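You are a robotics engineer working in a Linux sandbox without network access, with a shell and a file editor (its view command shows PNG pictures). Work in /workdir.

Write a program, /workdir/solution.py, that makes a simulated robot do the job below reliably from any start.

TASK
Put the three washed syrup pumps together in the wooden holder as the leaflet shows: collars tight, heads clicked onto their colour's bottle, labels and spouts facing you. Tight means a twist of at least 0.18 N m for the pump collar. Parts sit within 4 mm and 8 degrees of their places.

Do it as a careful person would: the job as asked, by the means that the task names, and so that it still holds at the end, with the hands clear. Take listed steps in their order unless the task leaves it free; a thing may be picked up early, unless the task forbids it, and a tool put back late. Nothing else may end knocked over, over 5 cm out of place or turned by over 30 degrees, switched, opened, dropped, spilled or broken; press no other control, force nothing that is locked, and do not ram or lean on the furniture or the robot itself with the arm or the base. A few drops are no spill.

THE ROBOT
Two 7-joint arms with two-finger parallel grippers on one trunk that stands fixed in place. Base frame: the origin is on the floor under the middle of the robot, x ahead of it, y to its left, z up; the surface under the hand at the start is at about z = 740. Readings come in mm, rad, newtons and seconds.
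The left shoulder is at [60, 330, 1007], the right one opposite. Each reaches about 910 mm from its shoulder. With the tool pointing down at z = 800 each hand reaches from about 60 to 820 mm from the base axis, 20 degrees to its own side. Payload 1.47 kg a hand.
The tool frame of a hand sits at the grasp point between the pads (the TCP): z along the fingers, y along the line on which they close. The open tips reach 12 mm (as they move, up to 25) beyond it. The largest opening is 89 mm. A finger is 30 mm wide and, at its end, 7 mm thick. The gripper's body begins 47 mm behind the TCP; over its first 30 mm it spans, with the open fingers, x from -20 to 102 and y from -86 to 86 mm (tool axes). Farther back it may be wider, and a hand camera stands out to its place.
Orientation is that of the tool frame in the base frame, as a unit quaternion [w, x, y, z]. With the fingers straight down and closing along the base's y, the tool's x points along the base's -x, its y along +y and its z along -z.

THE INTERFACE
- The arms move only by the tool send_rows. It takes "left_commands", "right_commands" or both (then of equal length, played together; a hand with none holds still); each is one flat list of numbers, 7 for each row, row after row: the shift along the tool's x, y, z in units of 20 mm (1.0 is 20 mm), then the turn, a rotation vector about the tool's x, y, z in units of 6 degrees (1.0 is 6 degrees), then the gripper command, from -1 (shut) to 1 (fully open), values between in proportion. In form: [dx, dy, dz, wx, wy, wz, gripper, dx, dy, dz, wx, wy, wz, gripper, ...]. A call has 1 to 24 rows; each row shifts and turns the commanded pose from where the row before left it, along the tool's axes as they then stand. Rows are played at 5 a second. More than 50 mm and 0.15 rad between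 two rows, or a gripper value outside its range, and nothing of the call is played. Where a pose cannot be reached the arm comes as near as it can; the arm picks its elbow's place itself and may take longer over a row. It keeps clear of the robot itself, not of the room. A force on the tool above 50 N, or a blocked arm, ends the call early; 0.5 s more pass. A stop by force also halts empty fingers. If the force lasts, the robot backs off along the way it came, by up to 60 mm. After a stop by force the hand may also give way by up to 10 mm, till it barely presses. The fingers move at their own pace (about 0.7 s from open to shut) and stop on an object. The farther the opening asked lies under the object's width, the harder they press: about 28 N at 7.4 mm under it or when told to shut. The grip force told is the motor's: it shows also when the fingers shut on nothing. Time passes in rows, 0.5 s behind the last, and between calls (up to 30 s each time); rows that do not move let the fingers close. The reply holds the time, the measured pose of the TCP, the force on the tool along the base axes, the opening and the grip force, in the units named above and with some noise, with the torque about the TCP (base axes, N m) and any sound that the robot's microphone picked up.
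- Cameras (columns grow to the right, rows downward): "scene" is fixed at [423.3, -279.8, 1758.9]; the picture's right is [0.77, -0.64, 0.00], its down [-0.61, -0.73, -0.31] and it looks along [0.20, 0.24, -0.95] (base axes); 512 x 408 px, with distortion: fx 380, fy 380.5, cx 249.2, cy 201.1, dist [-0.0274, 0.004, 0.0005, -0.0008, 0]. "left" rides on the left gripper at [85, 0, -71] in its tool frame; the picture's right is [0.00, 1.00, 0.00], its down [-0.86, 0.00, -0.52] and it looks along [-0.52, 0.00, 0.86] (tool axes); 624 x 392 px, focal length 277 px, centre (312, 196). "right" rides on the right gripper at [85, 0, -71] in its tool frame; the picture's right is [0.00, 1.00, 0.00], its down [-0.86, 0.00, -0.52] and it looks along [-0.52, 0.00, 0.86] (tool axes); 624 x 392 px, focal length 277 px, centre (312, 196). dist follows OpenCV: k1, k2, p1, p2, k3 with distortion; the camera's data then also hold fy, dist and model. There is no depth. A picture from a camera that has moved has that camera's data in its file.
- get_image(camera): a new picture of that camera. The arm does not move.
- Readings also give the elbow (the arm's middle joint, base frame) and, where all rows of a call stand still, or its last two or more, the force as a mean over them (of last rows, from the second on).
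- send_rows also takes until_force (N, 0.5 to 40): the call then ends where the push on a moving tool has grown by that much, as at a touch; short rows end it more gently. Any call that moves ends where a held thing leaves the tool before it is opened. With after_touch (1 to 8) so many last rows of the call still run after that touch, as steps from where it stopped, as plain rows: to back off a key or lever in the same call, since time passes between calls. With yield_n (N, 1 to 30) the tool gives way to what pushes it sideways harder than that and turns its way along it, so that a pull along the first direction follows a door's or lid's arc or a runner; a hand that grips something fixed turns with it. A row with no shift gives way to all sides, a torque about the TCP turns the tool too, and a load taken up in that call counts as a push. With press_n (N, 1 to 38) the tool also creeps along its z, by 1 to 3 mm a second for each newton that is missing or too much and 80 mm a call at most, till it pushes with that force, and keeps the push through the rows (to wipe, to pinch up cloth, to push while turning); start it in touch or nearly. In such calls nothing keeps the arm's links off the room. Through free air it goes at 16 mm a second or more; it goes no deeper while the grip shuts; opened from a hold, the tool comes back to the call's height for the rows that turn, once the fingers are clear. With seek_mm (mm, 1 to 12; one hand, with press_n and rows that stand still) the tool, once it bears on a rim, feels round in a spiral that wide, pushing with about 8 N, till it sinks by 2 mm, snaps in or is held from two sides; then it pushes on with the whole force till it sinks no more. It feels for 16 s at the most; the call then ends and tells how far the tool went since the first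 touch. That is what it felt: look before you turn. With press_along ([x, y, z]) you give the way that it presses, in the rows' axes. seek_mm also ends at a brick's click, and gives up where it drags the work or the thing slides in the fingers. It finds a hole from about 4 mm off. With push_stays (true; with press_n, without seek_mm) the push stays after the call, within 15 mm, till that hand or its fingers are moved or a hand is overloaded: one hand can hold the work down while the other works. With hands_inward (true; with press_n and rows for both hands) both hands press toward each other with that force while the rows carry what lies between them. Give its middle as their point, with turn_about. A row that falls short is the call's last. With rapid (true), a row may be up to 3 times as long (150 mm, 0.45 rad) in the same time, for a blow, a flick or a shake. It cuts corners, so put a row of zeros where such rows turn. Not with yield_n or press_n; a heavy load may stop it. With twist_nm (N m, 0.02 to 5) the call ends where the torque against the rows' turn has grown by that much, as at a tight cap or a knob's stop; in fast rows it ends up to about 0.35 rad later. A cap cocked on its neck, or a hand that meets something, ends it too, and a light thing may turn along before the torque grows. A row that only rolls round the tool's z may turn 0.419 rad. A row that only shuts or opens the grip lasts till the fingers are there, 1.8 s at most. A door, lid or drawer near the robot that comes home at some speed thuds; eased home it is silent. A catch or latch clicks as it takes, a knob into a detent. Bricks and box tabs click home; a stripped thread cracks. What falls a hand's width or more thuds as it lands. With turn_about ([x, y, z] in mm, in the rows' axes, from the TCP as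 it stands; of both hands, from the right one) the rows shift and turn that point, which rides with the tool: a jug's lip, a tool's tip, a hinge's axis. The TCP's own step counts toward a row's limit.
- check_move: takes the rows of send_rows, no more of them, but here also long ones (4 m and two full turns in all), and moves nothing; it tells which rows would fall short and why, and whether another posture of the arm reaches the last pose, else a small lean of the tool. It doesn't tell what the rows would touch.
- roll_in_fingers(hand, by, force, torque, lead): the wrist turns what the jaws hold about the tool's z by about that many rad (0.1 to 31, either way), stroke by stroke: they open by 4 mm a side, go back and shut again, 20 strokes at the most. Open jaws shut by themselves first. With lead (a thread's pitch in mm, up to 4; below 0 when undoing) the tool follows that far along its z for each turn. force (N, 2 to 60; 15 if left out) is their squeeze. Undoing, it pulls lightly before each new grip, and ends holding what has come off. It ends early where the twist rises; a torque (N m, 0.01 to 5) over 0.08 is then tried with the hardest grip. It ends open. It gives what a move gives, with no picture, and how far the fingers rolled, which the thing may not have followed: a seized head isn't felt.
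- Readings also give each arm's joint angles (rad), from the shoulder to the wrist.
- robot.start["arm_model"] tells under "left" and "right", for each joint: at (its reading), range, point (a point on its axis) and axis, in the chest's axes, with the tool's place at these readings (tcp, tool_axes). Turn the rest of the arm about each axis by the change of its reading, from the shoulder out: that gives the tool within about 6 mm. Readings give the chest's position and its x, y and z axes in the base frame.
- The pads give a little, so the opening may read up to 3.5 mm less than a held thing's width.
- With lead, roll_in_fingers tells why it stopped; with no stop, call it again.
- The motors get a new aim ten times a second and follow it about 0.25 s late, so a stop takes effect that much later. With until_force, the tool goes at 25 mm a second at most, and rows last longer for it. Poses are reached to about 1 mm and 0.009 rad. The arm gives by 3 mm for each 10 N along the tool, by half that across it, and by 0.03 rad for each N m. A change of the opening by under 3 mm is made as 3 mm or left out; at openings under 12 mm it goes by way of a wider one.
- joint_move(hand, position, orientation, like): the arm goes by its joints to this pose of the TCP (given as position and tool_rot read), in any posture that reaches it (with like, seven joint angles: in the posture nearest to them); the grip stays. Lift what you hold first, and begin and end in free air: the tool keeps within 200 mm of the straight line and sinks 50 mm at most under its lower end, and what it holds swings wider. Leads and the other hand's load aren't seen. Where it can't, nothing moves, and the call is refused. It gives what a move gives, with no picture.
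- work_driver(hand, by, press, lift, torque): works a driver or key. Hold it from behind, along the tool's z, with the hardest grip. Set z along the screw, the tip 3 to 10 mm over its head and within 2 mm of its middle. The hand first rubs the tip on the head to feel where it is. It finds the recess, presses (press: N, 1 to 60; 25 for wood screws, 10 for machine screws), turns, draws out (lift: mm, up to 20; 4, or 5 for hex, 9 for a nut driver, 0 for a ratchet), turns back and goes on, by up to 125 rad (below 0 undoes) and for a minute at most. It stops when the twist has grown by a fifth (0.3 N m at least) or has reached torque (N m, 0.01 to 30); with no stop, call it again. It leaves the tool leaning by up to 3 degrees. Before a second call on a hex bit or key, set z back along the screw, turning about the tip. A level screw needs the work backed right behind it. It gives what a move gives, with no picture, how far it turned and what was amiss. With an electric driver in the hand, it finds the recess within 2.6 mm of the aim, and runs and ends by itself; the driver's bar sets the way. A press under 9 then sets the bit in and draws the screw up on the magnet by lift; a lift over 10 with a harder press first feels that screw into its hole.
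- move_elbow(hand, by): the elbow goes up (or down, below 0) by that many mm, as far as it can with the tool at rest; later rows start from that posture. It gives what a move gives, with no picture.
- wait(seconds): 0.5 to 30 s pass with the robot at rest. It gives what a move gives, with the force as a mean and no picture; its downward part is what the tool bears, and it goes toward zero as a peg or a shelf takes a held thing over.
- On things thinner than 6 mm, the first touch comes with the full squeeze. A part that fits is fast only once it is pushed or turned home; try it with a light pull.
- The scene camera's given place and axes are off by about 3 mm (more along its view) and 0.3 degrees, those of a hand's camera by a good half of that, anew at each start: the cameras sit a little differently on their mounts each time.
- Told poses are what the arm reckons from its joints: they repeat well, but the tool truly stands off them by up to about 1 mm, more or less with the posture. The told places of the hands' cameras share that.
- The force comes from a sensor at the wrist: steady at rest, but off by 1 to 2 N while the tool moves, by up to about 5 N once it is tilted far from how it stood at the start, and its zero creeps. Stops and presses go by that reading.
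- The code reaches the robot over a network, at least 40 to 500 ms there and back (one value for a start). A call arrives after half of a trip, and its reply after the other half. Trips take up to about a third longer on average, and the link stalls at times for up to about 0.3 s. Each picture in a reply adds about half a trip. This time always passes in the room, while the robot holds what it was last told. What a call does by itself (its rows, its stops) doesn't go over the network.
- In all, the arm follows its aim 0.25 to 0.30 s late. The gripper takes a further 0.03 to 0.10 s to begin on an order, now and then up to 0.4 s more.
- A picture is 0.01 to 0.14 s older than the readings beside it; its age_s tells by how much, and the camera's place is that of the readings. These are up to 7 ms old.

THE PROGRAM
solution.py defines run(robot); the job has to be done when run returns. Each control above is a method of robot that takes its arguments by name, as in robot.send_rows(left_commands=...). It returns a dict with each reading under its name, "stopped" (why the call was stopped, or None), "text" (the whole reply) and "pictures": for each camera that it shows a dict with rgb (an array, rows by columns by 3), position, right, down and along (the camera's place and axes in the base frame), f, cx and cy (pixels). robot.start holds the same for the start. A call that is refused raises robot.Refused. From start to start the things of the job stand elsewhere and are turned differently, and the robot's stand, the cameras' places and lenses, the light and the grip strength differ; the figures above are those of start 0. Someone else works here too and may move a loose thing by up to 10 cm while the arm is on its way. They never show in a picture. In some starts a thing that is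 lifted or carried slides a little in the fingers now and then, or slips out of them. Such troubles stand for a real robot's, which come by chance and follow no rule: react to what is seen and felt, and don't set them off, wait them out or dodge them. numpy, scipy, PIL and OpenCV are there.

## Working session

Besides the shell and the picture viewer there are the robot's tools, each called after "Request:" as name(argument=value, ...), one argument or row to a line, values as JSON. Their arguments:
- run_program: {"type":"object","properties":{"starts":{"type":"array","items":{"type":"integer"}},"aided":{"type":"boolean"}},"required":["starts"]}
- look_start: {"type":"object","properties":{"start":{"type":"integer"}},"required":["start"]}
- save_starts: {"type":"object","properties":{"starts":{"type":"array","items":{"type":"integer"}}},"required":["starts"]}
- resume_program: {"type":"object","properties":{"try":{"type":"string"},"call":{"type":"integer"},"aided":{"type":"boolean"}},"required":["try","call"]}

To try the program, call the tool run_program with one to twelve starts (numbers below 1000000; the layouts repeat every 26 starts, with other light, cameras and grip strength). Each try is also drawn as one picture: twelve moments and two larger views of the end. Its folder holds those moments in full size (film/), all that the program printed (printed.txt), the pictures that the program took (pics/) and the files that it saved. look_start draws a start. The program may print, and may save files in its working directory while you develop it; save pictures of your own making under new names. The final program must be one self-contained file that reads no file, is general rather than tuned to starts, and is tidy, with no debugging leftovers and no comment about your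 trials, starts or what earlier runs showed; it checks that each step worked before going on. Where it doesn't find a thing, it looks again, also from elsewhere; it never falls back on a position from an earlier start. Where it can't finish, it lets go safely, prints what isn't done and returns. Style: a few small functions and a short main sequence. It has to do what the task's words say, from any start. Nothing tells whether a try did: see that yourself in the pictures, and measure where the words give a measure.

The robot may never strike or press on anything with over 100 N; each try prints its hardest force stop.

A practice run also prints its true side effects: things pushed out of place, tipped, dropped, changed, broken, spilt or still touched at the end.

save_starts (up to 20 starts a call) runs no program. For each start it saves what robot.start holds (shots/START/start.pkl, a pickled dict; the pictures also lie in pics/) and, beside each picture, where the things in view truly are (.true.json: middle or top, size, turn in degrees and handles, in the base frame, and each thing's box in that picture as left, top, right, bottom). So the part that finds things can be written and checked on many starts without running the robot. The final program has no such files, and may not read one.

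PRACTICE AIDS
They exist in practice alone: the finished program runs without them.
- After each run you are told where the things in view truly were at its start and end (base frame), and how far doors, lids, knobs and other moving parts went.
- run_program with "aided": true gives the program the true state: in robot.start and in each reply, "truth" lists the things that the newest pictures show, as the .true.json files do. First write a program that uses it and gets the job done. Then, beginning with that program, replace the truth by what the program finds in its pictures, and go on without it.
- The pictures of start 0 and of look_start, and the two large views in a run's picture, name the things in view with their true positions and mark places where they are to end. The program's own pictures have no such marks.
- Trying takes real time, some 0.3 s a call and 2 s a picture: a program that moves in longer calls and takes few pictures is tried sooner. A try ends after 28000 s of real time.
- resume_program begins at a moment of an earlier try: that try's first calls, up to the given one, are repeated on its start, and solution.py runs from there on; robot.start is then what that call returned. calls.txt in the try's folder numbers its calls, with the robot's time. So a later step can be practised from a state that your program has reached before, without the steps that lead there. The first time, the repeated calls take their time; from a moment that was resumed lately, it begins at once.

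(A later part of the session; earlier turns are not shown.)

```bash
cd /workdir && cat src/f_find.py src/g_bench.py src/h_task.py
```

```text
# ---------------------------------------------------------------- finding things

CELL = 2.0
GRID = np.stack(np.meshgrid(np.arange(230, 960, CELL), np.arange(-760, 560, CELL), indexing='ij'), axis=-1)
# For each kind: its tone, the height at which to seek its outline, and the turn after which that outline repeats.
SIGNS = {'holder': ('wood', 35, 180), 'rack': ('white', 24, 180), 'board': ('white', 12, 180), 'bottle': ('brown', 97, 90),
         'barrel': ('white', 139, 1), 'collar': ('black', 20, 1), 'head': (None, 18, 360)}
# The ways in which a kind may stand, other than upright on the table: the height of its origin, and its roll.
STANCES = {'barrel': [(14, 0)], 'piston': [(4, 0)], 'head': [(0, 0), (12, 0), (24, 180)]}
# How far a standing thing may be from where it is thought to be, along and about the base's axes.
SPREAD = {'bottle': (4, 4, 0.4, 0, 0, 8), 'barrel': (3, 3, 0.5, 0.5, 0.5, 0), 'piston': (2, 2, 0.4, 1.5, 1.5, 0),
          'collar': (4, 4, 0.4, 0, 0, 0), 'head': (4, 4, 1.5, 2, 2, 8),
          'holder': (4, 9, 0, 0, 0, 2), 'rack': (4, 4, 0, 0, 0, 3), 'board': (4, 4, 0, 0, 0, 3)}
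CAMERA_SPREAD = (1.2, 1.2, 2.5, 0.15, 0.15, 0.15)
SEEN = 0.5  # the score from which a thing counts as seen


def tone_from_above(views, tone, height, hiding):
    """For each cell of a level plane, the share of the views that show this tone there."""
    points = np.dstack([GRID, np.full(GRID.shape[:2], TABLE + height)]).astype(np.float32)
    shown, looks = 0, 0.3
    for view in views:
        pixels = view.project(points)
        clear = sample(view.clear_of(hiding), pixels)
        shown, looks = shown + clear * sample(view.tone(tone), pixels), looks + clear
    return shown / looks


def stencil(kind, pose):
    """Weights that sum to 1 over a thing's outline from above, and to -1 over a band round it."""
    half = int(max(np.abs(apply(pose, solid.corners)[:, :2]).max() for solid in SOLIDS[kind]) / CELL) + 8
    inside = np.zeros((2 * half + 1, 2 * half + 1), np.uint8)
    bores = HOLES[kind] if kind == 'barrel' else []
    for points, value in [(solid.corners, 1) for solid in SOLIDS[kind]] + [(bore, 0) for bore in bores]:
        cv2.fillConvexPoly(inside, cv2.convexHull(np.int32(16 * (half + apply(pose, points)[:, 1::-1] / CELL))), value, shift=4)
    band = cv2.dilate(inside, cv2.getStructuringElement(cv2.MORPH_ELLIPSE, (11, 11))) - inside
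    return np.float32(inside / inside.sum() - band / band.sum())


def likely_places(kind, shares, period):
    """The level poses at which the kind's outline matches the tone best, and how well."""
    yaws = np.arange(-period // 2, period // 2, 6 if period == 180 else 10)
    matches = np.array([cv2.filter2D(shares ** 1.5, -1, stencil(kind, frame(yaw=yaw))) for yaw in yaws])
    best = matches.max(axis=0)
    for _ in range(5):
        cell = np.unravel_index(np.argmax(best), best.shape)
        if best[cell] > 0.15:
            yield frame((*GRID[cell], TABLE), yaws[np.argmax(matches[:, cell[0], cell[1]])]), best[cell]
        best[np.linalg.norm(GRID - GRID[cell], axis=-1) < 35] = 0


def nearest_views(views, pose, count=4):
    showing = [view for view in views if view.shows(view.project(pose[:3, 3] + 15 * UP))]
    return sorted(showing, key=lambda view: gap(view.camera, pose))[:count]


def places_to_try(kind, colour, views, known):
    if kind == 'piston':
        return [(rack.pose @ frame((x, 0, 0)), 0) for rack in known if rack.kind == 'rack' for x in (-50, 0, 50)]
    tone, height, period = SIGNS[kind]
    hiding = {kind, 'bottle', 'leaflet', 'rack' if kind == 'board' else kind, 'stand' if kind != 'barrel' else kind}
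    shares = tone_from_above(views, tone or colour, height, [thing for thing in known if thing.kind in hiding])
    return likely_places(kind, shares, period)


def find(kind, colour, views, known):
    """The best match in the views for one more thing of this kind, or None."""
    found = []
    for place, match in places_to_try(kind, colour, views, known):
        for lift, roll in STANCES.get(kind, [(0, 0)]):
            thing = Thing(kind, place @ frame((0, 0, lift), roll=roll), colour)
            fit(thing, nearest_views(views, place), known, SPREAD[kind])
            if thing.score > SEEN and all(gap(other.pose, thing.pose) > 20 for other in known if other.kind == kind):
                found.append((thing.score + match, thing))
        if any(thing.score > 0.8 for _, thing in found):
            break
    return max(found, key=lambda pair: pair[0])[1] if found else None


def read_label(bottle, views, others):
    """Where a view shows the label's coloured band, notes its colour and turns the bottle's frame toward it."""
    band, best = np.array([(24.5, y, z) for y in range(-12, 13, 4) for z in range(75, 88, 3)]), 0.1
    for face, view in product([bottle.pose @ frame(yaw=yaw) for yaw in (0, 90, 180, 270)], views):
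        points = apply(face, band)
        sight = view.eye - points.mean(axis=0)
        squareness = face[:3, 0] @ sight / np.linalg.norm(sight)
        if squareness > best and view.sees(points, bodies_of(others)).all():
            for colour in COLOURS:
                if sample(view.tone(colour), view.project(points[None])).mean() > 0.7:
                    best, bottle.colour, bottle.pose = squareness, colour, face


def stand_under(barrels):
    ends = max(product(barrels, barrels), key=lambda pair: gap(pair[0].pose, pair[1].pose))
    first, last = (barrel.pose[:3, 3] for barrel in ends)
    return Thing('stand', at_height(frame((first + last) / 2, np.degrees(np.arctan2(*(last - first)[1::-1]))), TABLE))


# ---------------------------------------------------------------- the table and what stands on it

PARK = {'left': tool_frame((300, 500, 1080), 35), 'right': tool_frame((300, -500, 1080), -35)}
LOOKOUTS = {'left': [(400, 290), (560, 350), (700, 290), (700, 50), (560, 110), (400, 50)],
            'right': [(400, -440), (560, -500), (700, -440), (700, -190), (560, -250), (400, -190)]}


class Bench:
    def __init__(self, robot):
        self.hands = {side: Hand(robot, side) for side in SHOULDER}
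        self.right = self.hands['right']
        self.things, self.holder = [], None
        self.pumps = {colour: [] for colour in COLOURS}

    def others(self, thing):
        return [other for other in self.things if other is not thing]

    def loose(self, kind):
        return [t for t in self.things if t.kind == kind and not any(t in pump for pump in self.pumps.values())]

    def seat(self, kind, colour):
        """Where a part belongs, with its label or spout toward the robot."""
        pocket = self.holder.pose @ frame((0, POCKET_PITCH * (1 - COLOURS.index(colour)), 0), yaw=180)
        return at_height(pocket, SEAT[kind])

    def travel(self, hand, goal):
        """Brings a hand over a pose, high enough to pass over everything, with the other hand out of its way."""
        for other in self.hands.values():
            if other is not hand and gap(other.pose, PARK[other.side]) > 30:
                self.cross(other, PARK[other.side])
        self.cross(hand, goal)

    def cross(self, hand, goal):
        top = max(travel_height(self.others(hand.part)), 0)
        start, end = (shifted(pose, UP * max(0, top - hand.lowest(pose))) for pose in (hand.pose, goal))
        between = []
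        if min(reach_left(hand.side, pose) for pose in line(hand.side, start, end)) < -1:
            hub = SHOULDER[hand.side] + 400 * frame(yaw=outward(hand.side, start[:3, 3] / 2 + end[:3, 3] / 2))[:3, 0]
            between = [shifted(pose, (hub - pose[:3, 3]) * [1, 1, 0]) for pose in (start, end)]
        hand.move(start, *between, end)

    def look_down(self, side, spots):
        views = []
        for x, y in spots:
            self.travel(self.hands[side], tool_frame((x, y, 1000), 0, 31))
            views.append(self.hands[side].look())
        return views

    def survey(self):
        """Finds the holder, corrects both cameras by it, and finds everything else."""
        for hand in self.hands.values():
            hand.take_posture(PARK[hand.side])
        left, right = (self.look_down(side, LOOKOUTS[side]) for side in ('left', 'right'))
        self.holder = self.add('holder', None, left + right)
        self.things.append(Thing('leaflet', self.holder.pose @ frame((255, 0, 0))))
        close = []
        for yaw in (-100, 0, 90, 170):
            self.travel(self.right, tool_frame(self.holder.pose[:3, 3], yaw))
            close.append(self.right.look())
        self.right.mount_error = fit(self.holder, close, [], (2, 3, 0, 0, 0, 0.5), camera_spread=CAMERA_SPREAD)
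        for view in right:
            view.camera = view.camera @ self.right.mount_error
        self.hands['left'].mount_error = fit(self.holder, left, [], np.zeros(6), camera_spread=CAMERA_SPREAD)
        views = left + right
        self.things.append(stand_under([self.add('barrel', None, views) for _ in COLOURS]))
        for kind in ['bottle'] * 3 + ['rack', 'board'] + ['piston'] * 3 + ['collar'] * 3:
            self.add(kind, None, views)
        for colour in COLOURS:
            self.add('head', colour, views)
        for bottle in self.loose('bottle'):
            read_label(bottle, views + close, self.others(bottle))

    def add(self, kind, colour, views):
        thing = find(kind, colour, views, self.things)
        if thing is None:
            raise Trouble(f'a {kind} is not to be seen')
        self.things.append(thing)
        return thing

    def see_again(self, part, views):
        """Corrects a standing part's pose by fresh views."""
        seen = Thing(part.kind, part.pose, part.colour)
        fit(seen, views, self.others(part), SPREAD[part.kind])
        if seen.score < SEEN:
            raise Trouble(f'the {part.kind} is not where it was')
        part.pose = seen.pose

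    def take(self, part, grip):
        """Looks at a part from high up and from close by, grips it and lifts it clear."""
        hand = self.hands[grip.side]
        hand.asked, hand.grip = WIDE, grip
        self.travel(hand, part.pose @ grip.offset)
        views = [hand.look()]
        self.see_again(part, views)
        above = UP * (part.pose[2, 3] + HEIGHT[part.kind] + 10 - hand.lowest(part.pose @ grip.offset))
        hand.asked = grip.opening
        if hand.pose[2, 3] > shifted(part.pose @ grip.offset, above)[2, 3] + 15:
            hand.move(shifted(part.pose @ grip.offset, above))
            self.see_again(part, views + [hand.look()])
        hand.move(shifted(part.pose @ grip.offset, above), within=0.6)
        if hand.feel(part.pose @ grip.offset, step=5) > 3:
            raise Trouble(f'the fingers met something on their way to the {part.kind}')
        hand.open_to(0)
        if abs(hand.reading('opening') - grip.width) > 4:
            raise Trouble(f'the fingers missed the {part.kind}')
        hand.part = part
        grip.offset = np.linalg.inv(part.pose) @ hand.pose
        hand.rise(30)

    def see_held(self, hand, view):
        """Corrects the grip by how the held part shows, since it may have slid or swung in the fingers."""
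        part = hand.part
        centred = shifted(part.pose, -hand.pose[:3, 1] * (hand.pose[:3, 1] @ (apply(part.pose, (0, 0, 0)) - hand.pose[:3, 3])))
        seen = Thing(part.kind, centred, part.colour)
        fit(seen, [view], [], (1.5, 0.3, 4, 0.4, 2.5, 3 if part.kind == 'head' else 0.3), pivot=hand.pose @ frame((0, 0, 12)))
        if seen.score > SEEN:
            part.pose, hand.grip.offset = seen.pose, np.linalg.inv(seen.pose) @ hand.pose

    def set_down(self, hand, pose):
        self.travel(hand, pose @ hand.grip.offset)
        self.see_held(hand, hand.look())
        goal = pose @ hand.grip.offset
        hand.move(shifted(goal, UP * 18))
        hand.feel(shifted(goal, UP * -4), force=4)
        part = hand.part
        hand.let_go()
        part.pose = at_height(part.pose, pose[2, 3])


# ---------------------------------------------------------------- the steps of the leaflet

# For each part: the height of its foot when it comes level with what takes it, and when it is let go.
ENTRY = {'bottle': HOLDER_TOP, 'barrel': TABLE + 130, 'piston': TABLE + 139, 'collar': TABLE + 149, 'head': TABLE + 173}
RELEASE = {'bottle': SEAT['bottle'], 'barrel': SEAT['barrel'] + 5, 'piston': SEAT['piston'] + 3, 'collar': TABLE + 123.5, 'head': TABLE + 169}
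FEEL_ROUND = [(0, 0), (0, 0), (0.9, 0), (-0.9, 0), (0, 0.9), (0, -0.9), (1.3, 1.3), (-1.3, -1.3), (1.3, -1.3), (-1.3, 1.3)]


def top_of(part):
    return apply(part.pose, (0, 0, HEIGHT[part.kind]))


def look_at_seat(bench, pose):
    """A view of a pump from a little behind the pose in which the hand is to work on it."""
    hand, back = bench.right, -frame(yaw=tool_angles(pose)[0])[:3, 0]
    high = shifted(pose, UP * (travel_height(bench.others(hand.part)) - hand.lowest(pose)))
    steps = [step for step in (35, 20, 0) if step == 0 or reach_left('right', shifted(high, step * back)) > 3]
    bench.travel(hand, shifted(pose, steps[0] * back))
    return hand.look()


def see_in_pump(bench, part, view):
    seen = Thing(part.kind, part.pose, part.colour)
    spread = {'piston': (1, 1, 0.4, 2, 2, 0), 'bottle': (1, 1, 0.4, 0.3, 0.3, 1)}.get(part.kind, (1.2, 1.2, 0.4, 0.5, 0.5, 0))
    fit(seen, [view], bench.others(part), spread)
    if seen.score > SEEN:
        part.pose = seen.pose


def insert(bench, colour):
    """Brings the held part over its seat and feels it in."""
    hand, part, pump = bench.right, bench.right.part, bench.pumps[colour]
    seat = bench.seat(part.kind, colour)
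    seat = seat @ frame(yaw=Site(Thing(part.kind, seat), bench.others(part)).best_turn(hand.grip)[1])
    for attempt, offset in enumerate(FEEL_ROUND):
        if attempt < 2:
            view = look_at_seat(bench, seat @ hand.grip.offset)
            bench.see_held(hand, view)
            if pump:
                see_in_pump(bench, pump[min(len(pump), 3) - 1], view)
        mouth = top_of(pump[min(len(pump), 3) - 1]) if pump else seat[:3, 3]
        over = shifted(seat, (mouth - seat[:3, 3]) * [1, 1, 0] + (*offset, 0))
        if attempt < 2:
            bench.travel(hand, over @ hand.grip.offset)
        hand.move(at_height(over, ENTRY[part.kind] + 4) @ hand.grip.offset, within=0.3)
        if hand.feel(at_height(over, ENTRY[part.kind] - 4) @ hand.grip.offset, step=2) > 2:
            hand.rise(6)
            continue
        if part.kind == 'collar':
            over = shifted(over, (top_of(pump[1]) - over[:3, 3]) * [1, 1, 0])
            hand.feel(at_height(over, ENTRY['collar'] - 6) @ hand.grip.offset, step=2)
        if hand.feel(at_height(over, RELEASE[part.kind]) @ hand.grip.offset, step=3) < 3:
            return
        hand.rise(ENTRY[part.kind] + 4 - part.pose[2, 3])
    raise Trouble(f'the {part.kind} would not go in')


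def tighten(bench, colour):
    hand, axis = bench.right, top_of(bench.pumps[colour][1])
    hand.move(tool_frame((*axis[:2], TABLE + 152), tool_angles(hand.pose)[0]), within=0.4)
    for _ in range(3):
        hand.reply = hand.robot.roll_in_fingers(hand='right', by=25, force=15, torque=0.27, lead=2.7)
        hand.asked = hand.reading('opening')
        if 'rose to the torque' in hand.reply['text']:
            return
    raise Trouble('the collar does not come tight')


def click_on(bench):
    hand = bench.right
    for _ in range(16):
        hand.play([shifted(hand.pose, UP * -1.5)])
        if 'snap' in hand.reply['text']:
            return
        if hand.reading('wrist_force')[2] > 44:
            break
    raise Trouble('the head does not click')


def inspect(bench, part):
    view = look_at_seat(bench, bench.right.pose)
    seen = Thing(part.kind, at_height(part.pose, SEAT[part.kind]), part.colour)
    fit(seen, [view], bench.others(part), (1.5, 1.5, 3, 2, 2, 3))
    part.pose = seen.pose


def find_label(bench, bottle):
    """Looks at a bottle's faces in turn, as far as the right hand reaches them."""
    for yaw in yaw_of(bottle.pose) + np.arange(0, 360, 90):
        pose = tool_frame((*bottle.pose[:2, 3], travel_height(bench.things) + 25), yaw)
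        if bottle.colour is None and reach_left('right', pose) > 0:
            bench.right.asked = WIDE
            bench.travel(bench.right, pose)
            views = [bench.right.look()]
            bench.see_again(bottle, views)
            read_label(bottle, views, bench.others(bottle))


def relay(bench, part, seat, later):
    grip, pose = plan_relay(part, seat, bench.others(part), later)
    bench.take(part, grip)
    bench.set_down(bench.hands[grip.side], pose)


def mount(bench, part, colour):
    for _ in range(3):
        if part.kind == 'bottle':
            find_label(bench, part)
            colour = part.colour
        seat = bench.seat(part.kind, colour or 'red')
        grip = fitting_grip(part, seat, bench.others(part))
        if colour and grip and (grip.cost < HANDY or part.kind in ('barrel', 'piston')):
            break
        relay(bench, part, seat, bench.others(part))
    bench.take(part, grip)
    insert(bench, colour)
    if part.kind == 'head':
        click_on(bench)
    bench.right.let_go()
    if part.kind == 'collar':
        tighten(bench, colour)
    inspect(bench, part)
    bench.pumps[colour].append(part)


def ease_of(bench, part):
    grips = Site(part, bench.others(part)).grips(False)
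    return grips[0].cost if grips else np.inf


def run(robot):
    bench = Bench(robot)
    bench.survey()
    for kind in HEIGHT:
        while parts := bench.loose(kind):
            part = min(parts, key=lambda part: ease_of(bench, part))
            colour = part.colour or next(colour for colour, pump in bench.pumps.items() if all(t.kind != kind for t in pump))
            mount(bench, part, colour)
    bench.travel(bench.right, PARK['right'])
```

```bash
cd /workdir && cat dev.py show.py ds.py t_dims.py; cat solution.py; ls; ls runs
```

```text
"""Development wrapper: logs what core does."""
import sys,os,time,pickle,traceback,re
sys.path.insert(0,'/workdir')
import numpy as np,core
np.set_printoptions(precision=1,suppress=True,linewidth=200)
def install(robot):
    log=open('log.txt','w');state={'n':0,'clock':0,'k':0}
    def say(*a): print(f"[{state['n']} {state['clock']:.0f}s]",*a,file=log,flush=True)
    class R:
        start=robot.start;Refused=robot.Refused
        def __getattr__(s,name):
            f=getattr(robot,name)
            def call(**kw):
                state['n']+=1;r=f(**kw);state['clock']=r.get('clock',state['clock'])
                extra=[l for l in r['text'].split('\n') if l and not re.match(r'(left|right)[_ ](mean|position|tool_rot|wrist_force|torque|opening|gripper_force|joint|elbow)|chest|clock',l)]
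                if name!='get_image' and (extra or r.get('stopped')): say('   !',str(r.get('stopped'))[:60] if 'changed by as much' not in str(r.get('stopped')) else 'touch',' | '.join(e[:160] for e in extra if not e.startswith('stopped')))
                return r
            return call
    def short(x):
        if isinstance(x,core.Thing): return f'{x.kind}:{x.colour}@{x.pose[:3,3]}'
        if isinstance(x,core.Grip): return f'grip({x.side},w{x.width},o{x.opening},c{x.cost:.0f})'
        if isinstance(x,core.Hand): return x.side
        if isinstance(x,np.ndarray): return str(x[:3,3]) if x.shape==(4,4) else str(x)
        if isinstance(x,(str,int,float)): return str(x)
        return ''
    def trace(owner,name):
        f=getattr(owner,name,None)
        if f is None: return
        def g(*a,**k):
            say(name,*filter(None,map(short,a)))
            try: return f(*a,**k)
            except core.Trouble as e:
                if not getattr(e,'told',0): say('TROUBLE',e);e.told=1
                raise
        setattr(owner,name,g)
    for n in ('mount','relay','insert','tighten','click_on','inspect','recover','find_label','finish'): trace(core,n)
    for n in ('take','set_down','survey','seek','find_again'): trace(core.Bench,n)
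    fit0=core.fit
    def fit(thing,views,others,spread,pivot=None,**k):
        p0=thing.pose.copy();r=fit0(thing,views,others,spread,pivot,**k);caller=sys._getframe(1).f_code.co_name
        if caller!='find':
            B=np.eye(3) if pivot is None else pivot[:3,:3];c=(0,0,core.HEIGHT.get(thing.kind,0))
            d=B.T@(core.apply(thing.pose,c)-core.apply(p0,c));rv=B.T@core.Rotation.from_matrix(thing.pose[:3,:3]@p0[:3,:3].T).as_rotvec(degrees=True)
            state['k']+=1
            say(f'  fit#{state["k"]} {caller} {thing.kind} {thing.score:.2f} top',core.apply(thing.pose,c),'d',d,'r',rv,f'tilt {core.tilt_of(thing.pose):.1f} yaw {core.yaw_of(thing.pose):.0f}',*(['cam',r[:3,3]] if k else []))
            pickle.dump(dict(caller=caller,kind=thing.kind,colour=thing.colour,before=p0,after=thing.pose,score=thing.score,spread=spread,pivot=pivot,others=[(o.kind,o.pose) for o in others],views=[(v.n,v.side,v.camera,v.tool,v.opening) for v in views]),open(f'fit{state["k"]:03d}.pkl','wb'))
        return r
    core.fit=fit
    look0=core.Hand.look
    def look(h):
        v=look0(h);v.n=state['n'];v.side=h.side;v.opening=h.reading('opening');return v
    core.Hand.look=look
    feel0=core.Hand.feel
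    def feel(h,pose,*a,**k):
        r=feel0(h,pose,*a,**k);say('  feel',pose[:3,3],'err',h.pose[:3,3]-pose[:3,3],'F',np.array(h.reading('wrist_force')),'op',h.reading('opening'),core.tool_angles(h.pose).round());return r
    core.Hand.feel=feel
    open0=core.Hand.open_to
    def open_to(h,o):
        open0(h,o);say('  open',round(o,1),'->',h.reading('opening'),h.pose[:3,3],'F',np.array(h.reading('wrist_force')))
    core.Hand.open_to=open_to
    play0=core.Hand.play
    def play(h,poses,**k):
        r=play0(h,poses,**k)
        if sys._getframe(1).f_code.co_name=='click_on': say('  press',h.pose[:3,3],'F',np.array(h.reading('wrist_force')))
        return r
    core.Hand.play=play
    return R(),say
def run(robot):
    r,say=install(robot);t0=time.time()
    try: core.run(r)
    except Exception as e:
        say(traceback.format_exc());print('EXC',repr(e))
    say('END real',round(time.time()-t0))
import sys,glob,pickle
from ds import *
from core import *
import montage
def load(run,k):
    d=glob.glob(f'/workdir/runs/{run}*')[-1] if '/' not in run else run
    f=pickle.load(open(f'{d}/fit{k:03d}.pkl','rb'));V=[];files=sorted(glob.glob(f'{d}/pics/*.png'))
    for n,side,cam,tool,op in f['views']:
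        c=geo.load(min([x for x in files if x.endswith(f'_{side}.png') and abs(int(x.split('/')[-1].split('_')[0])-n)<40],key=lambda x:np.linalg.norm(json.load(open(x[:-3]+'json'))['position']-apply(tool,M[:3,3]))+0.02*abs(int(x.split('/')[-1].split('_')[0])-n)));v=View(c,tool,op,np.eye(4));v.camera=cam;V.append(v)
    return f,V,[Thing(k,p) for k,p in f['others']]
if __name__=='__main__':
    ims=[]
    for a in sys.argv[1:]:
        if '_' in a: run=a;continue
        f,V,O=load(run,int(a.rstrip('brw')));t=Thing(f['kind'],f['before' if 'b' in a else 'after'],None,f['score'])
        if 'r' in a: t.pose=f['before'];fit(t,V,O,f['spread'],f['pivot'])
        ims.append(overlay(V[-1],t,O,**(dict(size=300,zoom=1) if 'w' in a else {})) or Image.new('RGB',(300,300)))
    montage.montage(ims,'/workdir/v/a.png',min(5,len(ims)))
import glob,json,numpy as np
import geo
def pics(run,cams=('left','right')):
    out=[]
    for f in sorted(glob.glob(f'/workdir/runs/{run}/pics/*.png')):
        n,cam=f.split('/')[-1][:-4].split('_')
        if cam in cams and n!='000':
            c=geo.load(f);c['cam']=cam;c['n']=int(n);out.append(c)
    return out
RUNS=[r.split('/')[-1] for r in sorted(glob.glob('/workdir/runs/01[34]_*'))]
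import core
M=np.eye(4);M[:3]=np.array([[0,1,0],[-.8555,0,-.5178],[-.5178,0,.8555],[84.6,0,-70.6]]).T
def view(c,o=89,err=np.eye(4)):
    cam=np.eye(4);cam[:3]=np.column_stack([c[n] for n in('right','down','along','position')])
    v=core.View(c,cam@np.linalg.inv(M),o,err);v.pic=c;return v
import cv2
from PIL import Image
def overlay(v,t,others=(),size=None,zoom=4,gain=1.3):
    P,_,_=core.visible_edges(t,v,core.bodies_of(others))
    if len(P)==0: return None
    uv=v.project(P);c=(uv.min(0)+uv.max(0))/2;h=(size or np.ptp(uv,axis=0).max()*1.25+10)/2
    z=zoom if size else 300/(2*h)
    A=np.array([[z,0,-(c[0]-h)*z],[0,z,-(c[1]-h)*z]]);n=int(round(2*h*z))
    im=cv2.warpAffine(np.clip(v.rgb,0,None)**0.7*110*gain,A,(n,n),flags=cv2.INTER_CUBIC);im=np.clip(im,0,255).astype(np.uint8)
    for p in uv: cv2.circle(im,tuple(np.int32(np.round((A@[*p,1])*8))),7,(0,255,255),-1,cv2.LINE_AA,3)
    cv2.putText(im,f'{t.kind} {t.score:.2f}',(3,12),0,0.45,(255,0,255),1)
    return Image.fromarray(im)
from ds import *
from truthlay import layout
from core import *
import core,sys,pickle,copy
np.set_printoptions(precision=2,suppress=True,linewidth=170)
def tube(a,b,r,rims=(1,)):
    a,b=np.array(a,float),np.array(b,float);d=b-a
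    F=frame(a,0,np.degrees(np.arctan2(d[0],d[2])))
    return Solid(apply(F,ring(r,0)),apply(F,ring(r,np.linalg.norm(d))),rims)
MODELS={
'holder':(dict(l=37.5,w=134.4,h=35.5,p=26,pitch=90),lambda p:([slab(p['l'],p['w'],0,p['h'])],[oblong(p['p'],p['p'],p['h'],y=y*p['pitch']) for y in(-1,0,1)])),
'rack':(dict(l=80,w=25,h=24),lambda p:([slab(p['l'],p['w'],0,p['h'])],[])),
'board':(dict(l=85,w=25,h=11),lambda p:([slab(p['l'],p['w'],0,p['h'])],[])),
'collar':(dict(r0=17.8,r1=17.3,h=26,z0=0,ri=6,zi=27),lambda p:([Solid(ring(p['r0'],p['z0']),ring(p['r1'],p['h']))],[ring(p['ri'],max(p['zi'],p['h']))])),
'head':(dict(rs=8.5,rd=13.2,z1=12,z2=24,rp=3,zp=17,zq=17,xe=47,rt=2.8,zt=9),lambda p:([rod(p['rs'],0,p['z1'],(0,)),rod(p['rd'],p['z1'],p['z2']),tube((12,0,p['zp']),(p['xe'],0,p['zq']),p['rp'],()),tube((p['xe'],0,p['zq']),(p['xe']+.01,0,p['zt']),p['rt'],())],[])),
'bottle':(dict(w=24.4,c=7,z0=2,z1=96,w2=20.6,z2=103,rn=13.5,zt=126,ri=11),lambda p:([Solid(oblong(p['w'],p['w'],p['z0'],p['c']),oblong(p['w'],p['w'],p['z1'],p['c']),(0,)),Solid(oblong(p['w'],p['w'],p['z1'],p['c']),oblong(p['w2'],p['w2'],p['z2'],p['c']),()),rod(p['rn'],p['z2'],p['zt'],(1,))],[ring(p['ri'],p['zt'])])),
'barrel':(dict(rt=3.15,rb=9.75,rf=13.6,zf=116,zt=125,ri=7.5),lambda p:([rod(p['rt'],0,76,(0,)),Solid(ring(5,82),ring(p['rb'],92),()),rod(p['rb'],92,p['zf'],()),rod(p['rf'],p['zf'],p['zt'])],[ring(p['ri'],p['zt'])])),
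'piston':(dict(rp=6.5,zp=28,rs=5,zt=64),lambda p:([rod(5.75,0,19,(0,)),rod(p['rp'],19,p['zp']),rod(p['rs'],p['zp'],p['zt'],(1,))],[])),
}
def use(kind,p): core.SOLIDS[kind],core.HOLES[kind]=MODELS[kind][1](p)
def lines_of(model,t,v):
    eye=apply(np.linalg.inv(t.pose),v.eye)
    return apply(t.pose,np.concatenate([s.edges(eye) for s in model[0]]+[loop(h) for h in model[1]]))
DATA=[]
for r in RUNS:
    s=int(r.split('start')[1]);T=layout(s)
    if s%26==23: continue
    V=[view(c) for c in pics(r)][-4:]
    H=[t for t in T if t.kind=='holder'][0]
    fit(H,V,[t for t in T if t is not H],(2,2,0,0,0,0.5),camera_spread=np.array([1.2,1.2,2.5,.15,.15,.15]))
    DATA.append((T,V))
for kind in sys.argv[1:]:
    p=dict(MODELS[kind][0]);names=list(p);n=len(names)
    for it in range(4):
        use(kind,p);A=np.eye(n)*1.0;b=np.zeros(n);sc=[]
        models=[MODELS[kind][1]({**p,k:p[k]+1e-3}) for k in names]
        for T,V in DATA:
            for t in T:
                if t.kind!=kind or 2<tilt_of(t.pose)<90: continue
                O=[o for o in T if o is not t];B=bodies_of(O)
                spread=np.array((3,3,0.3,0,0,4.));cs=np.array([1.2,1.2,2.5,.15,.15,.15])*(kind=='holder')
                fit(t,V,O,spread,camera_spread=cs)
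                J=[];R=[];W=[]
                for v in V:
                    ev=edge_evidence(t,v,B,frame(t.pose[:3,3]))
                    if not ev: continue
                    P,al,ln=visible_edges(t,v,B);ac=al[:,::-1]*[1,-1]
                    L=lines_of((SOLIDS[kind],HOLES[kind]),t,v);d=L[:,1]-L[:,0]
                    u=np.clip(np.einsum('ijk,jk->ij',P[:,None]-L[None,:,0],d)/(d*d).sum(1),0,1)
                    k=np.argmin(np.linalg.norm(L[None,:,0]+u[...,None]*d[None]-P[:,None],axis=2),1);u=u[np.arange(len(k)),k][:,None]
                    cols=[]
                    for m in models:
                        L2=lines_of(m,t,v)
                        if L2.shape!=L.shape: cols.append(0*ln);continue
                        c=((v.project(L2[k,0]*(1-u)+L2[k,1]*u)-v.project(P))*ac).sum(1)/1e-3;cols.append(np.where(abs(c)<20,c,0))
                    pl,cl=nearest_edges(ev[0],0*ln)
                    J.append(np.column_stack(cols+[ev[1]*np.append(spread,cs)]));R.append(pl);W.append(0.5*ln*np.clip(cl/0.06-.25,0,1)/(1+(pl/1.2)**2)**2)
                if not J or sum(map(len,R))<60: continue
                J=np.vstack(J);R=np.concatenate(R);W=np.concatenate(W);sc.append(t.score)
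                N=J.T*W@J;g=J.T*W@R;K=np.linalg.inv(N[n:,n:]+np.eye(12))
                A+=N[:n,:n]-N[:n,n:]@K@N[n:,:n];b+=g[:n]-N[:n,n:]@K@g[n:]
        d=np.linalg.solve(A,b)*1.3
        print(kind,len(sc),'score',np.percentile(sc,[10,50]),{k:round(float(x),2) for k,x in p.items()}) if it in(0,3) else None
        for k,x in zip(names,d): p[k]+=np.clip(x,-2,2)
import sys
sys.path.insert(0,'/workdir')
from dev import run
__pycache__
boards.json
build.sh
core.py
dev.py
ds.py
geo.py
holders.json
lib0.py
montage.py
pics
runs
shots
show.py
solution.py
src
start0
t_dims.py
t_find.py
t_fit.py
t_plan.py
t_survey.py
tab.py
truthlay.py
v
002_start1
004_start0
006_start0
007_start0
008_start0
009_start0
010_start104
010_start130
010_start156
010_start182
010_start208
010_start26
010_start52
010_start78
011_start208
012_start0
013_start260
013_start282
014_start263
014_start266
014_start269
014_start271
014_start272
014_start275
014_start277
014_start278
014_start280
014_start281
014_start283
014_start285
015_start302
```

```bash
cd /workdir && cat runs/015_start302/log.txt | cut -c1-190 | tail -120; ls runs/015_start302; cat runs/015_start302/calls.txt | tail -3
```

```text
[224 362s] insert green
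[226 366s]   fit#42 see_held piston 0.36 top [ 517.1 -296.9  997.2] d [ 0.2  0.  -0.8] r [ 0.1 -4.6  0. ] tilt 4.8 yaw 160
[226 366s]   fit#43 see_in_pump barrel 0.82 top [ 551.7 -290.4  879.4] d [0.5 0.3 0.1] r [-0.1  0.2 -0. ] tilt 0.6 yaw 19
[232 374s]    ! send_rows stopped in row 5 (right hand): the force on the tool changed by as much as was asked; the commanded pose now lies on the row's line, as far along as the tool got st
[232 374s]   feel [ 550.4 -290.5  935.2] err [0.4 0.  3.3] F [-0.3 -0.3  0.9] op 10.0 [10. 10.  1.]
[235 376s]   fit#44 see_held piston 0.39 top [ 516.1 -295.8  996.1] d [ 0.5 -0.  -0.8] r [-0.1 -5.3 -0. ] tilt 5.4 yaw 159
[235 376s]   fit#45 see_in_pump barrel 0.86 top [ 551.6 -290.1  879.5] d [-0.2  0.3  0.1] r [-0.1  0.1 -0. ] tilt 0.5 yaw 19
[240 382s]   feel [ 550.2 -290.2  935.2] err [0.8 0.2 2.9] F [0.2 0.1 4.1] op 10.0 [ 9. 10. -0.]
[246 389s]   feel [ 551.1 -290.2  935.2] err [-0.5 -0.1 -0.3] F [-0.5 -0.8  0.5] op 10.0 [ 9. 10.  0.]
[247 391s]   feel [ 551.1 -290.2  912.2] err [ 0.5  0.3 -0.3] F [-0.1 -0.6  0.3] op 10.0 [10. 10.  0.]
[248 392s]    ! send_rows None left_mean force: [-0.53, -0.12, 0.03] | right_mean force: [-0.13, -0.54, 0.41]
[248 392s]   open 30 -> 29.6 [ 551.7 -289.9  911.9] F [-0.2 -0.4  0.5]
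[248 392s] inspect piston:None@[ 552.8 -289.7  851.7]
[250 394s]   fit#46 inspect piston 0.44 top [ 556.7 -289.1  910.7] d [ 3.7  0.6 -2.3] r [-0.7  2.1  0. ] tilt 2.3 yaw 160
[250 394s] mount collar:None@[448.  215.5 739.9] yellow
[250 394s] take collar:None@[448.  215.5 739.9] grip(right,w35.5,o55.5,c3)
[252 400s]   fit#47 see_again collar 0.78 top [446.9 216.  766.9] d [-1.1  0.6  0.1] r [0. 0. 0.] tilt 0.0 yaw -1
[254 402s]   fit#48 see_again collar 0.79 top [447.4 215.6 767.3] d [ 0.6 -0.5  0.4] r [0. 0. 0.] tilt 0.0 yaw -1
[259 409s]   feel [447.4 215.6 768.6] err [0.1 0.  0.1] F [ 0.  -0.3  0.4] op 55.5 [59. -0. -0.]
[260 411s]    ! send_rows None left_mean force: [-0.54, 0.04, -0.16] | right_mean force: [-0.18, -0.57, 0.14]
[260 411s]   open 0 -> 35.9 [447.6 215.3 768.7] F [-0.1 -0.5 -0.1]
[261 412s] insert yellow
[263 416s]   fit#49 see_held collar 0.83 top [ 518.4 -122.6  958.4] d [ 0.1  0.5 -0. ] r [-0.1  0.3 -0. ] tilt 0.5 yaw -40
[263 416s]   fit#50 see_in_pump piston 0.63 top [ 553.7 -110.2  914. ] d [ 0.6 -0.   0. ] r [ 0.3  0.4 -0. ] tilt 0.4 yaw 160
[269 423s]   feel [ 553.3 -110.   913.4] err [ 0.7 -0.2 -0.3] F [-0.5 -0.3  0.1] op 35.9 [20. -1.  1.]
[270 424s]   feel [ 552.2 -110.   911.4] err [-0.2 -0.7  0.4] F [-0.2 -0.6  0.1] op 35.9 [19. -1.  1.]
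[271 426s]   feel [ 552.2 -110.   891.9] err [-0.5  0.5  0.6] F [-0.7 -1.   2.3] op 35.9 [20. -1.  0.]
[272 427s]    ! send_rows None left_mean force: [-0.29, -0.23, -0.3] | right_mean force: [-0.2, -0.66, 0.76]
[272 427s]   open 55.5 -> 55.9 [ 552.  -109.4  891.1] F [-0.2 -0.6  0.3]
[272 427s] tighten yellow
[276 495s]    ! roll_in_fingers None left_mean force: [-0.27, -0.3, 0.01] | right_mean force: [0.21, -0.25, 0.37] | fingers rolled: 18.5 | strokes: 7
[277 516s]    ! roll_in_fingers the twist at the wrist rose to the torque asked for left_mean force: [-0.4, 0.43, -0.07] | right_mean force: [-0.07, -0.28, 0.5] | fingers rolled: 0.349 | str
[277 516s] inspect collar:None@[ 552.2 -109.8  864.1]
[279 518s]   fit#51 inspect collar 0.87 top [ 552.4 -110.3  883.6] d [ 0.4 -0.5  2.1] r [ 0.7  1.7 -0.1] tilt 1.6 yaw -40
[279 518s] mount collar:None@[411.2  60.4 740.2] red
[279 518s] take collar:None@[411.2  60.4 740.2] grip(right,w35.5,o55.5,c0)
[281 522s]   fit#52 see_again collar 0.81 top [410.8  61.  767.2] d [-0.4  0.6  0. ] r [0. 0. 0.] tilt 0.0 yaw -1
[283 524s]   fit#53 see_again collar 0.88 top [411.1  60.5 767.7] d [ 0.2 -0.5  0.5] r [0. 0. 0.] tilt 0.0 yaw -1
[286 528s]   feel [411.1  60.5 769. ] err [-0.7  0.1  0.1] F [ 0.1 -0.5  0.4] op 55.9 [44. -0.  0.]
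[287 529s]    ! send_rows None left_mean force: [-0.12, 0.28, -0.01] | right_mean force: [0.07, -0.7, 0.58]
[287 529s]   open 0 -> 35.5 [410.2  60.5 769. ] F [ 0.1 -0.7  0.3]
[288 530s] insert red
[290 534s]   fit#54 see_held collar 0.82 top [ 519.2 -216.3  957. ] d [-0.5  0.4  0.4] r [-0.   0.3  0. ] tilt 0.5 yaw -21
[290 534s]   fit#55 see_in_pump piston 0.66 top [ 551.9 -201.6  914. ] d [-0.4  0.2 -0. ] r [-0.9 -0.4  0. ] tilt 0.9 yaw -140
[296 541s]   feel [ 551.6 -201.2  913.7] err [-0.  -0.1 -0.6] F [ 0.  -0.2  0.2] op 35.5 [25. -0. -0.]
[297 542s]   feel [ 552.2 -200.2  911.7] err [0.7 0.3 0.6] F [ 0.1 -0.4  0.2] op 35.5 [24. -0. -0.]
[298 545s]    ! send_rows stopped in row 7 (right hand): the force on the tool changed by as much as was asked; the commanded pose now lies on the row's line, as far along as the tool got st
[298 545s]   feel [ 552.2 -200.2  892.2] err [-0.8  0.2  0.8] F [ 0.  -0.5  0.5] op 35.5 [25. -0.  0.]
[299 546s]    ! send_rows None left_mean force: [-0.19, 0.31, -0.09] | right_mean force: [-0.02, -0.5, 0.26]
[299 546s]   open 55.5 -> 55.5 [ 551.3 -200.   892.9] F [ 0.  -0.4  0.1]
[299 546s] tighten red
[301 611s]    ! roll_in_fingers None left_mean force: [-0.22, 0.0, -0.17] | right_mean force: [-0.17, -0.27, 0.39] | fingers rolled: 18.675 | strokes: 7
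[302 632s]    ! roll_in_fingers the twist at the wrist rose to the torque asked for left_mean force: [-0.43, -0.13, -0.02] | right_mean force: [-0.31, -0.07, 0.78] | fingers rolled: 0.349 | 
[302 632s] inspect collar:None@[ 551.7 -200.3  864.3]
[304 634s]   fit#56 inspect collar 0.87 top [ 552.3 -200.7  883.8] d [ 0.5 -0.4  2.3] r [0.1 1.4 0. ] tilt 1.5 yaw -20
[304 634s] mount collar:None@[744.  266.1 739.8] green
[304 634s] relay collar:None@[744.  266.1 739.8] [ 551.  -290.3  854.5]
[304 634s] take collar:None@[744.  266.1 739.8] grip(left,w35.5,o55.5,c3)
[307 642s]   fit#57 see_again collar 0.89 top [744.4 266.5 766.8] d [0.3 0.4 0.1] r [0. 0. 0.] tilt 0.0 yaw -1
[309 644s]   fit#58 see_again collar 0.82 top [744.9 265.7 767.3] d [ 0.5 -0.7  0.5] r [0. 0. 0.] tilt 0.0 yaw -1
[313 650s]   feel [744.  265.7 770.2] err [ 0.1 -0.5 -0.5] F [0.3 0.4 0.2] op 55.9 [-1. 10. -0.]
[314 651s]    ! send_rows None left_mean force: [-0.08, 0.27, 0.28] | right_mean force: [-0.3, -0.28, 0.37]
[314 651s]   open 0 -> 35.9 [744.1 265.2 770.2] F [0.  0.2 0.3]
[315 652s] set_down left [405.  199.7 740. ]
[317 656s]   fit#59 see_held collar 0.75 top [404.8 199.  958.5] d [ 0.2  0.2 -0.2] r [ 0. -0. -0.] tilt 0.4 yaw -21
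[319 660s]    ! send_rows stopped in row 8 (left hand): the force on the tool changed by as much as was asked; the commanded pose now lies on the row's line, as far along as the tool got sto
[319 660s]   feel [404.1 200.2 765.6] err [ 0.9 -0.2  4.3] F [-0.4  0.3  0.2] op 35.9 [-21.  10.  -0.]
[320 661s]    ! send_rows None left_mean force: [-0.45, 0.25, 0.16] | right_mean force: [-0.22, -0.26, 0.62]
[320 661s]   open 55.5 -> 55.9 [405.  200.  769.8] F [-0.4  0.1  0. ]
[320 661s] take collar:None@[405.9 199.4 740. ] grip(right,w35.5,o55.5,c0)
[323 670s]   fit#60 see_again collar 0.81 top [403.4 201.4 767. ] d [-2.4  1.9  0. ] r [0. 0. 0.] tilt 0.2 yaw -21
[325 672s]   fit#61 see_again collar 0.75 top [404.1 200.7 767.5] d [ 0.6 -0.7  0.5] r [0. 0. 0.] tilt 0.2 yaw -21
[328 677s]   feel [404.1 200.7 768.8] err [ 0.5  0.7 -0.4] F [-0.1  0.   0.6] op 55.9 [54. -0. -1.]
[329 678s]    ! send_rows None left_mean force: [-0.46, -0.12, 0.14] | right_mean force: [-0.09, 0.12, 0.63]
[329 678s]   open 0 -> 34.8 [404.7 201.5 768.7] F [0.  0.1 0.6]
[330 680s] insert green
[333 685s]   fit#62 see_held collar 0.84 top [ 517.  -299.8  958.5] d [0.1 0.4 0.1] r [ 0.   0.4 -0. ] tilt 0.7 yaw -60
[333 685s]   fit#63 see_in_pump piston 0.47 top [ 557.2 -288.5  910.7] d [ 0.5  0.6 -0. ] r [ 0.4  0.9 -0. ] tilt 3.1 yaw 160
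[339 693s]    ! send_rows stopped in row 5 (right hand): the force on the tool changed by as much as was asked; the commanded pose now lies on the row's line, as far along as the tool got st
[339 693s]   feel [ 557.5 -288.3  913.2] err [1.  0.3 4.1] F [-0.3 -0.5  1.5] op 34.8 [14. -1. -0.]
[342 695s]   fit#64 see_held collar 0.84 top [ 517.1 -298.8  958.9] d [0.  0.6 0.2] r [-0.1  0.  -0. ] tilt 0.1 yaw -60
[342 695s]   fit#65 see_in_pump piston 0.49 top [ 556.8 -288.6  910.7] d [ 0.1  0.5 -0. ] r [-0.8  0.1  0. ] tilt 2.7 yaw 160
[348 703s]    ! send_rows stopped in row 5 (right hand): the force on the tool changed by as much as was asked; the commanded pose now lies on the row's line, as far along as the tool got st
[348 703s]   feel [ 557.4 -288.1  913.4] err [0.8 0.1 3.8] F [-0.1 -0.3  0.9] op 34.8 [14. -1. -0.]
[354 710s]    ! send_rows stopped in row 4 (right hand): the force on the tool changed by as much as was asked; the commanded pose now lies on the row's line, as far along as the tool got st
[354 710s]   feel [ 558.3 -288.1  913.4] err [0.2 0.  3.9] F [ 0.  -0.3  1.1] op 34.8 [15. -1. -0.]
[360 716s]    ! send_rows stopped in row 4 (right hand): the force on the tool changed by as much as was asked; the commanded pose now lies on the row's line, as far along as the tool got st
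[360 716s]   feel [ 556.5 -288.1  913.4] err [0.9 0.5 3.9] F [-0.1 -0.2  0.7] op 34.8 [14. -1. -0.]
[364 721s]    ! send_rows stopped in row 4 (right hand): the force on the tool changed by as much as was asked; the commanded pose now lies on the row's line, as far along as the tool got st
[364 721s]   feel [ 557.4 -287.2  913.4] err [ 0.  -0.4  4. ] F [-0.5 -0.6  1.3] op 34.8 [14. -0. -1.]
[370 728s]    ! send_rows stopped in row 5 (right hand): the force on the tool changed by as much as was asked; the commanded pose now lies on the row's line, as far along as the tool got st
[370 728s]   feel [ 557.4 -289.   913.4] err [0.7 0.1 3.9] F [-0.1 -0.5  1.3] op 34.8 [14. -0. -0.]
[376 735s]    ! send_rows stopped in row 4 (right hand): the force on the tool changed by as much as was asked; the commanded pose now lies on the row's line, as far along as the tool got st
[376 735s]   feel [ 558.7 -286.8  913.4] err [ 0.7 -0.5  3.8] F [0.  0.4 0.9] op 34.8 [14. -1. -0.]
[382 742s]   feel [ 556.1 -289.4  913.4] err [1.2 0.1 3.8] F [-0.4 -0.4  5. ] op 34.8 [15. -0. -0.]
[388 748s]    ! send_rows stopped in row 5 (right hand): the force on the tool changed by as much as was asked; the commanded pose now lies on the row's line, as far along as the tool got st
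[388 748s]   feel [ 558.7 -289.4  913.4] err [ 0.4 -0.5  3.8] F [-0.4 -0.4  1.1] op 34.8 [14. -1.  0.]
[394 755s]   feel [ 556.1 -286.8  913.4] err [ 0.9 -0.3  3.5] F [ 0.  -0.1  4.3] op 34.8 [15. -1. -0.]
[395 756s] TROUBLE the collar would not go in
[395 756s] Traceback (most recent call last):
  File "/workdir/dev.py", line 70, in run
    try: core.run(r)
         ~~~~~~~~^^^
  File "/workdir/core.py", line 1023, in run
    mount(bench, part, colour)
    ~~~~~^^^^^^^^^^^^^^^^^^^^^
  File "/workdir/dev.py", line 31, in g
    try: return f(*a,**k)
                ~^^^^^^^^
  File "/workdir/core.py", line 1001, in mount
    insert(bench, colour)
    ~~~~~~^^^^^^^^^^^^^^^
  File "/workdir/dev.py", line 31, in g
    try: return f(*a,**k)
                ~^^^^^^^^
  File "/workdir/core.py", line 940, in insert
    raise Trouble(f'the {part.kind} would not go in')
core.Trouble: the collar would not go in

[395 756s] END real 879
calls.txt
film
film.png
fit001.pkl
fit002.pkl
fit003.pkl
fit004.pkl
fit005.pkl
fit006.pkl
fit007.pkl
fit008.pkl
fit009.pkl
fit010.pkl
fit011.pkl
fit012.pkl
fit013.pkl
fit014.pkl
fit015.pkl
fit016.pkl
fit017.pkl
fit018.pkl
fit019.pkl
fit020.pkl
fit021.pkl
fit022.pkl
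fit023.pkl
fit024.pkl
fit025.pkl
fit026.pkl
fit027.pkl
fit028.pkl
fit029.pkl
fit030.pkl
fit031.pkl
fit032.pkl
fit033.pkl
fit034.pkl
fit035.pkl
fit036.pkl
fit037.pkl
fit038.pkl
fit039.pkl
fit040.pkl
fit041.pkl
fit042.pkl
fit043.pkl
fit044.pkl
fit045.pkl
fit046.pkl
fit047.pkl
fit048.pkl
fit049.pkl
fit050.pkl
fit051.pkl
fit052.pkl
fit053.pkl
fit054.pkl
fit055.pkl
fit056.pkl
fit057.pkl
fit058.pkl
fit059.pkl
fit060.pkl
fit061.pkl
fit062.pkl
fit063.pkl
fit064.pkl
fit065.pkl
log.txt
pics
printed.txt
solution.py
393 753.5 s send_rows
394 755.0 s send_rows
395 755.8 s send_rows
```

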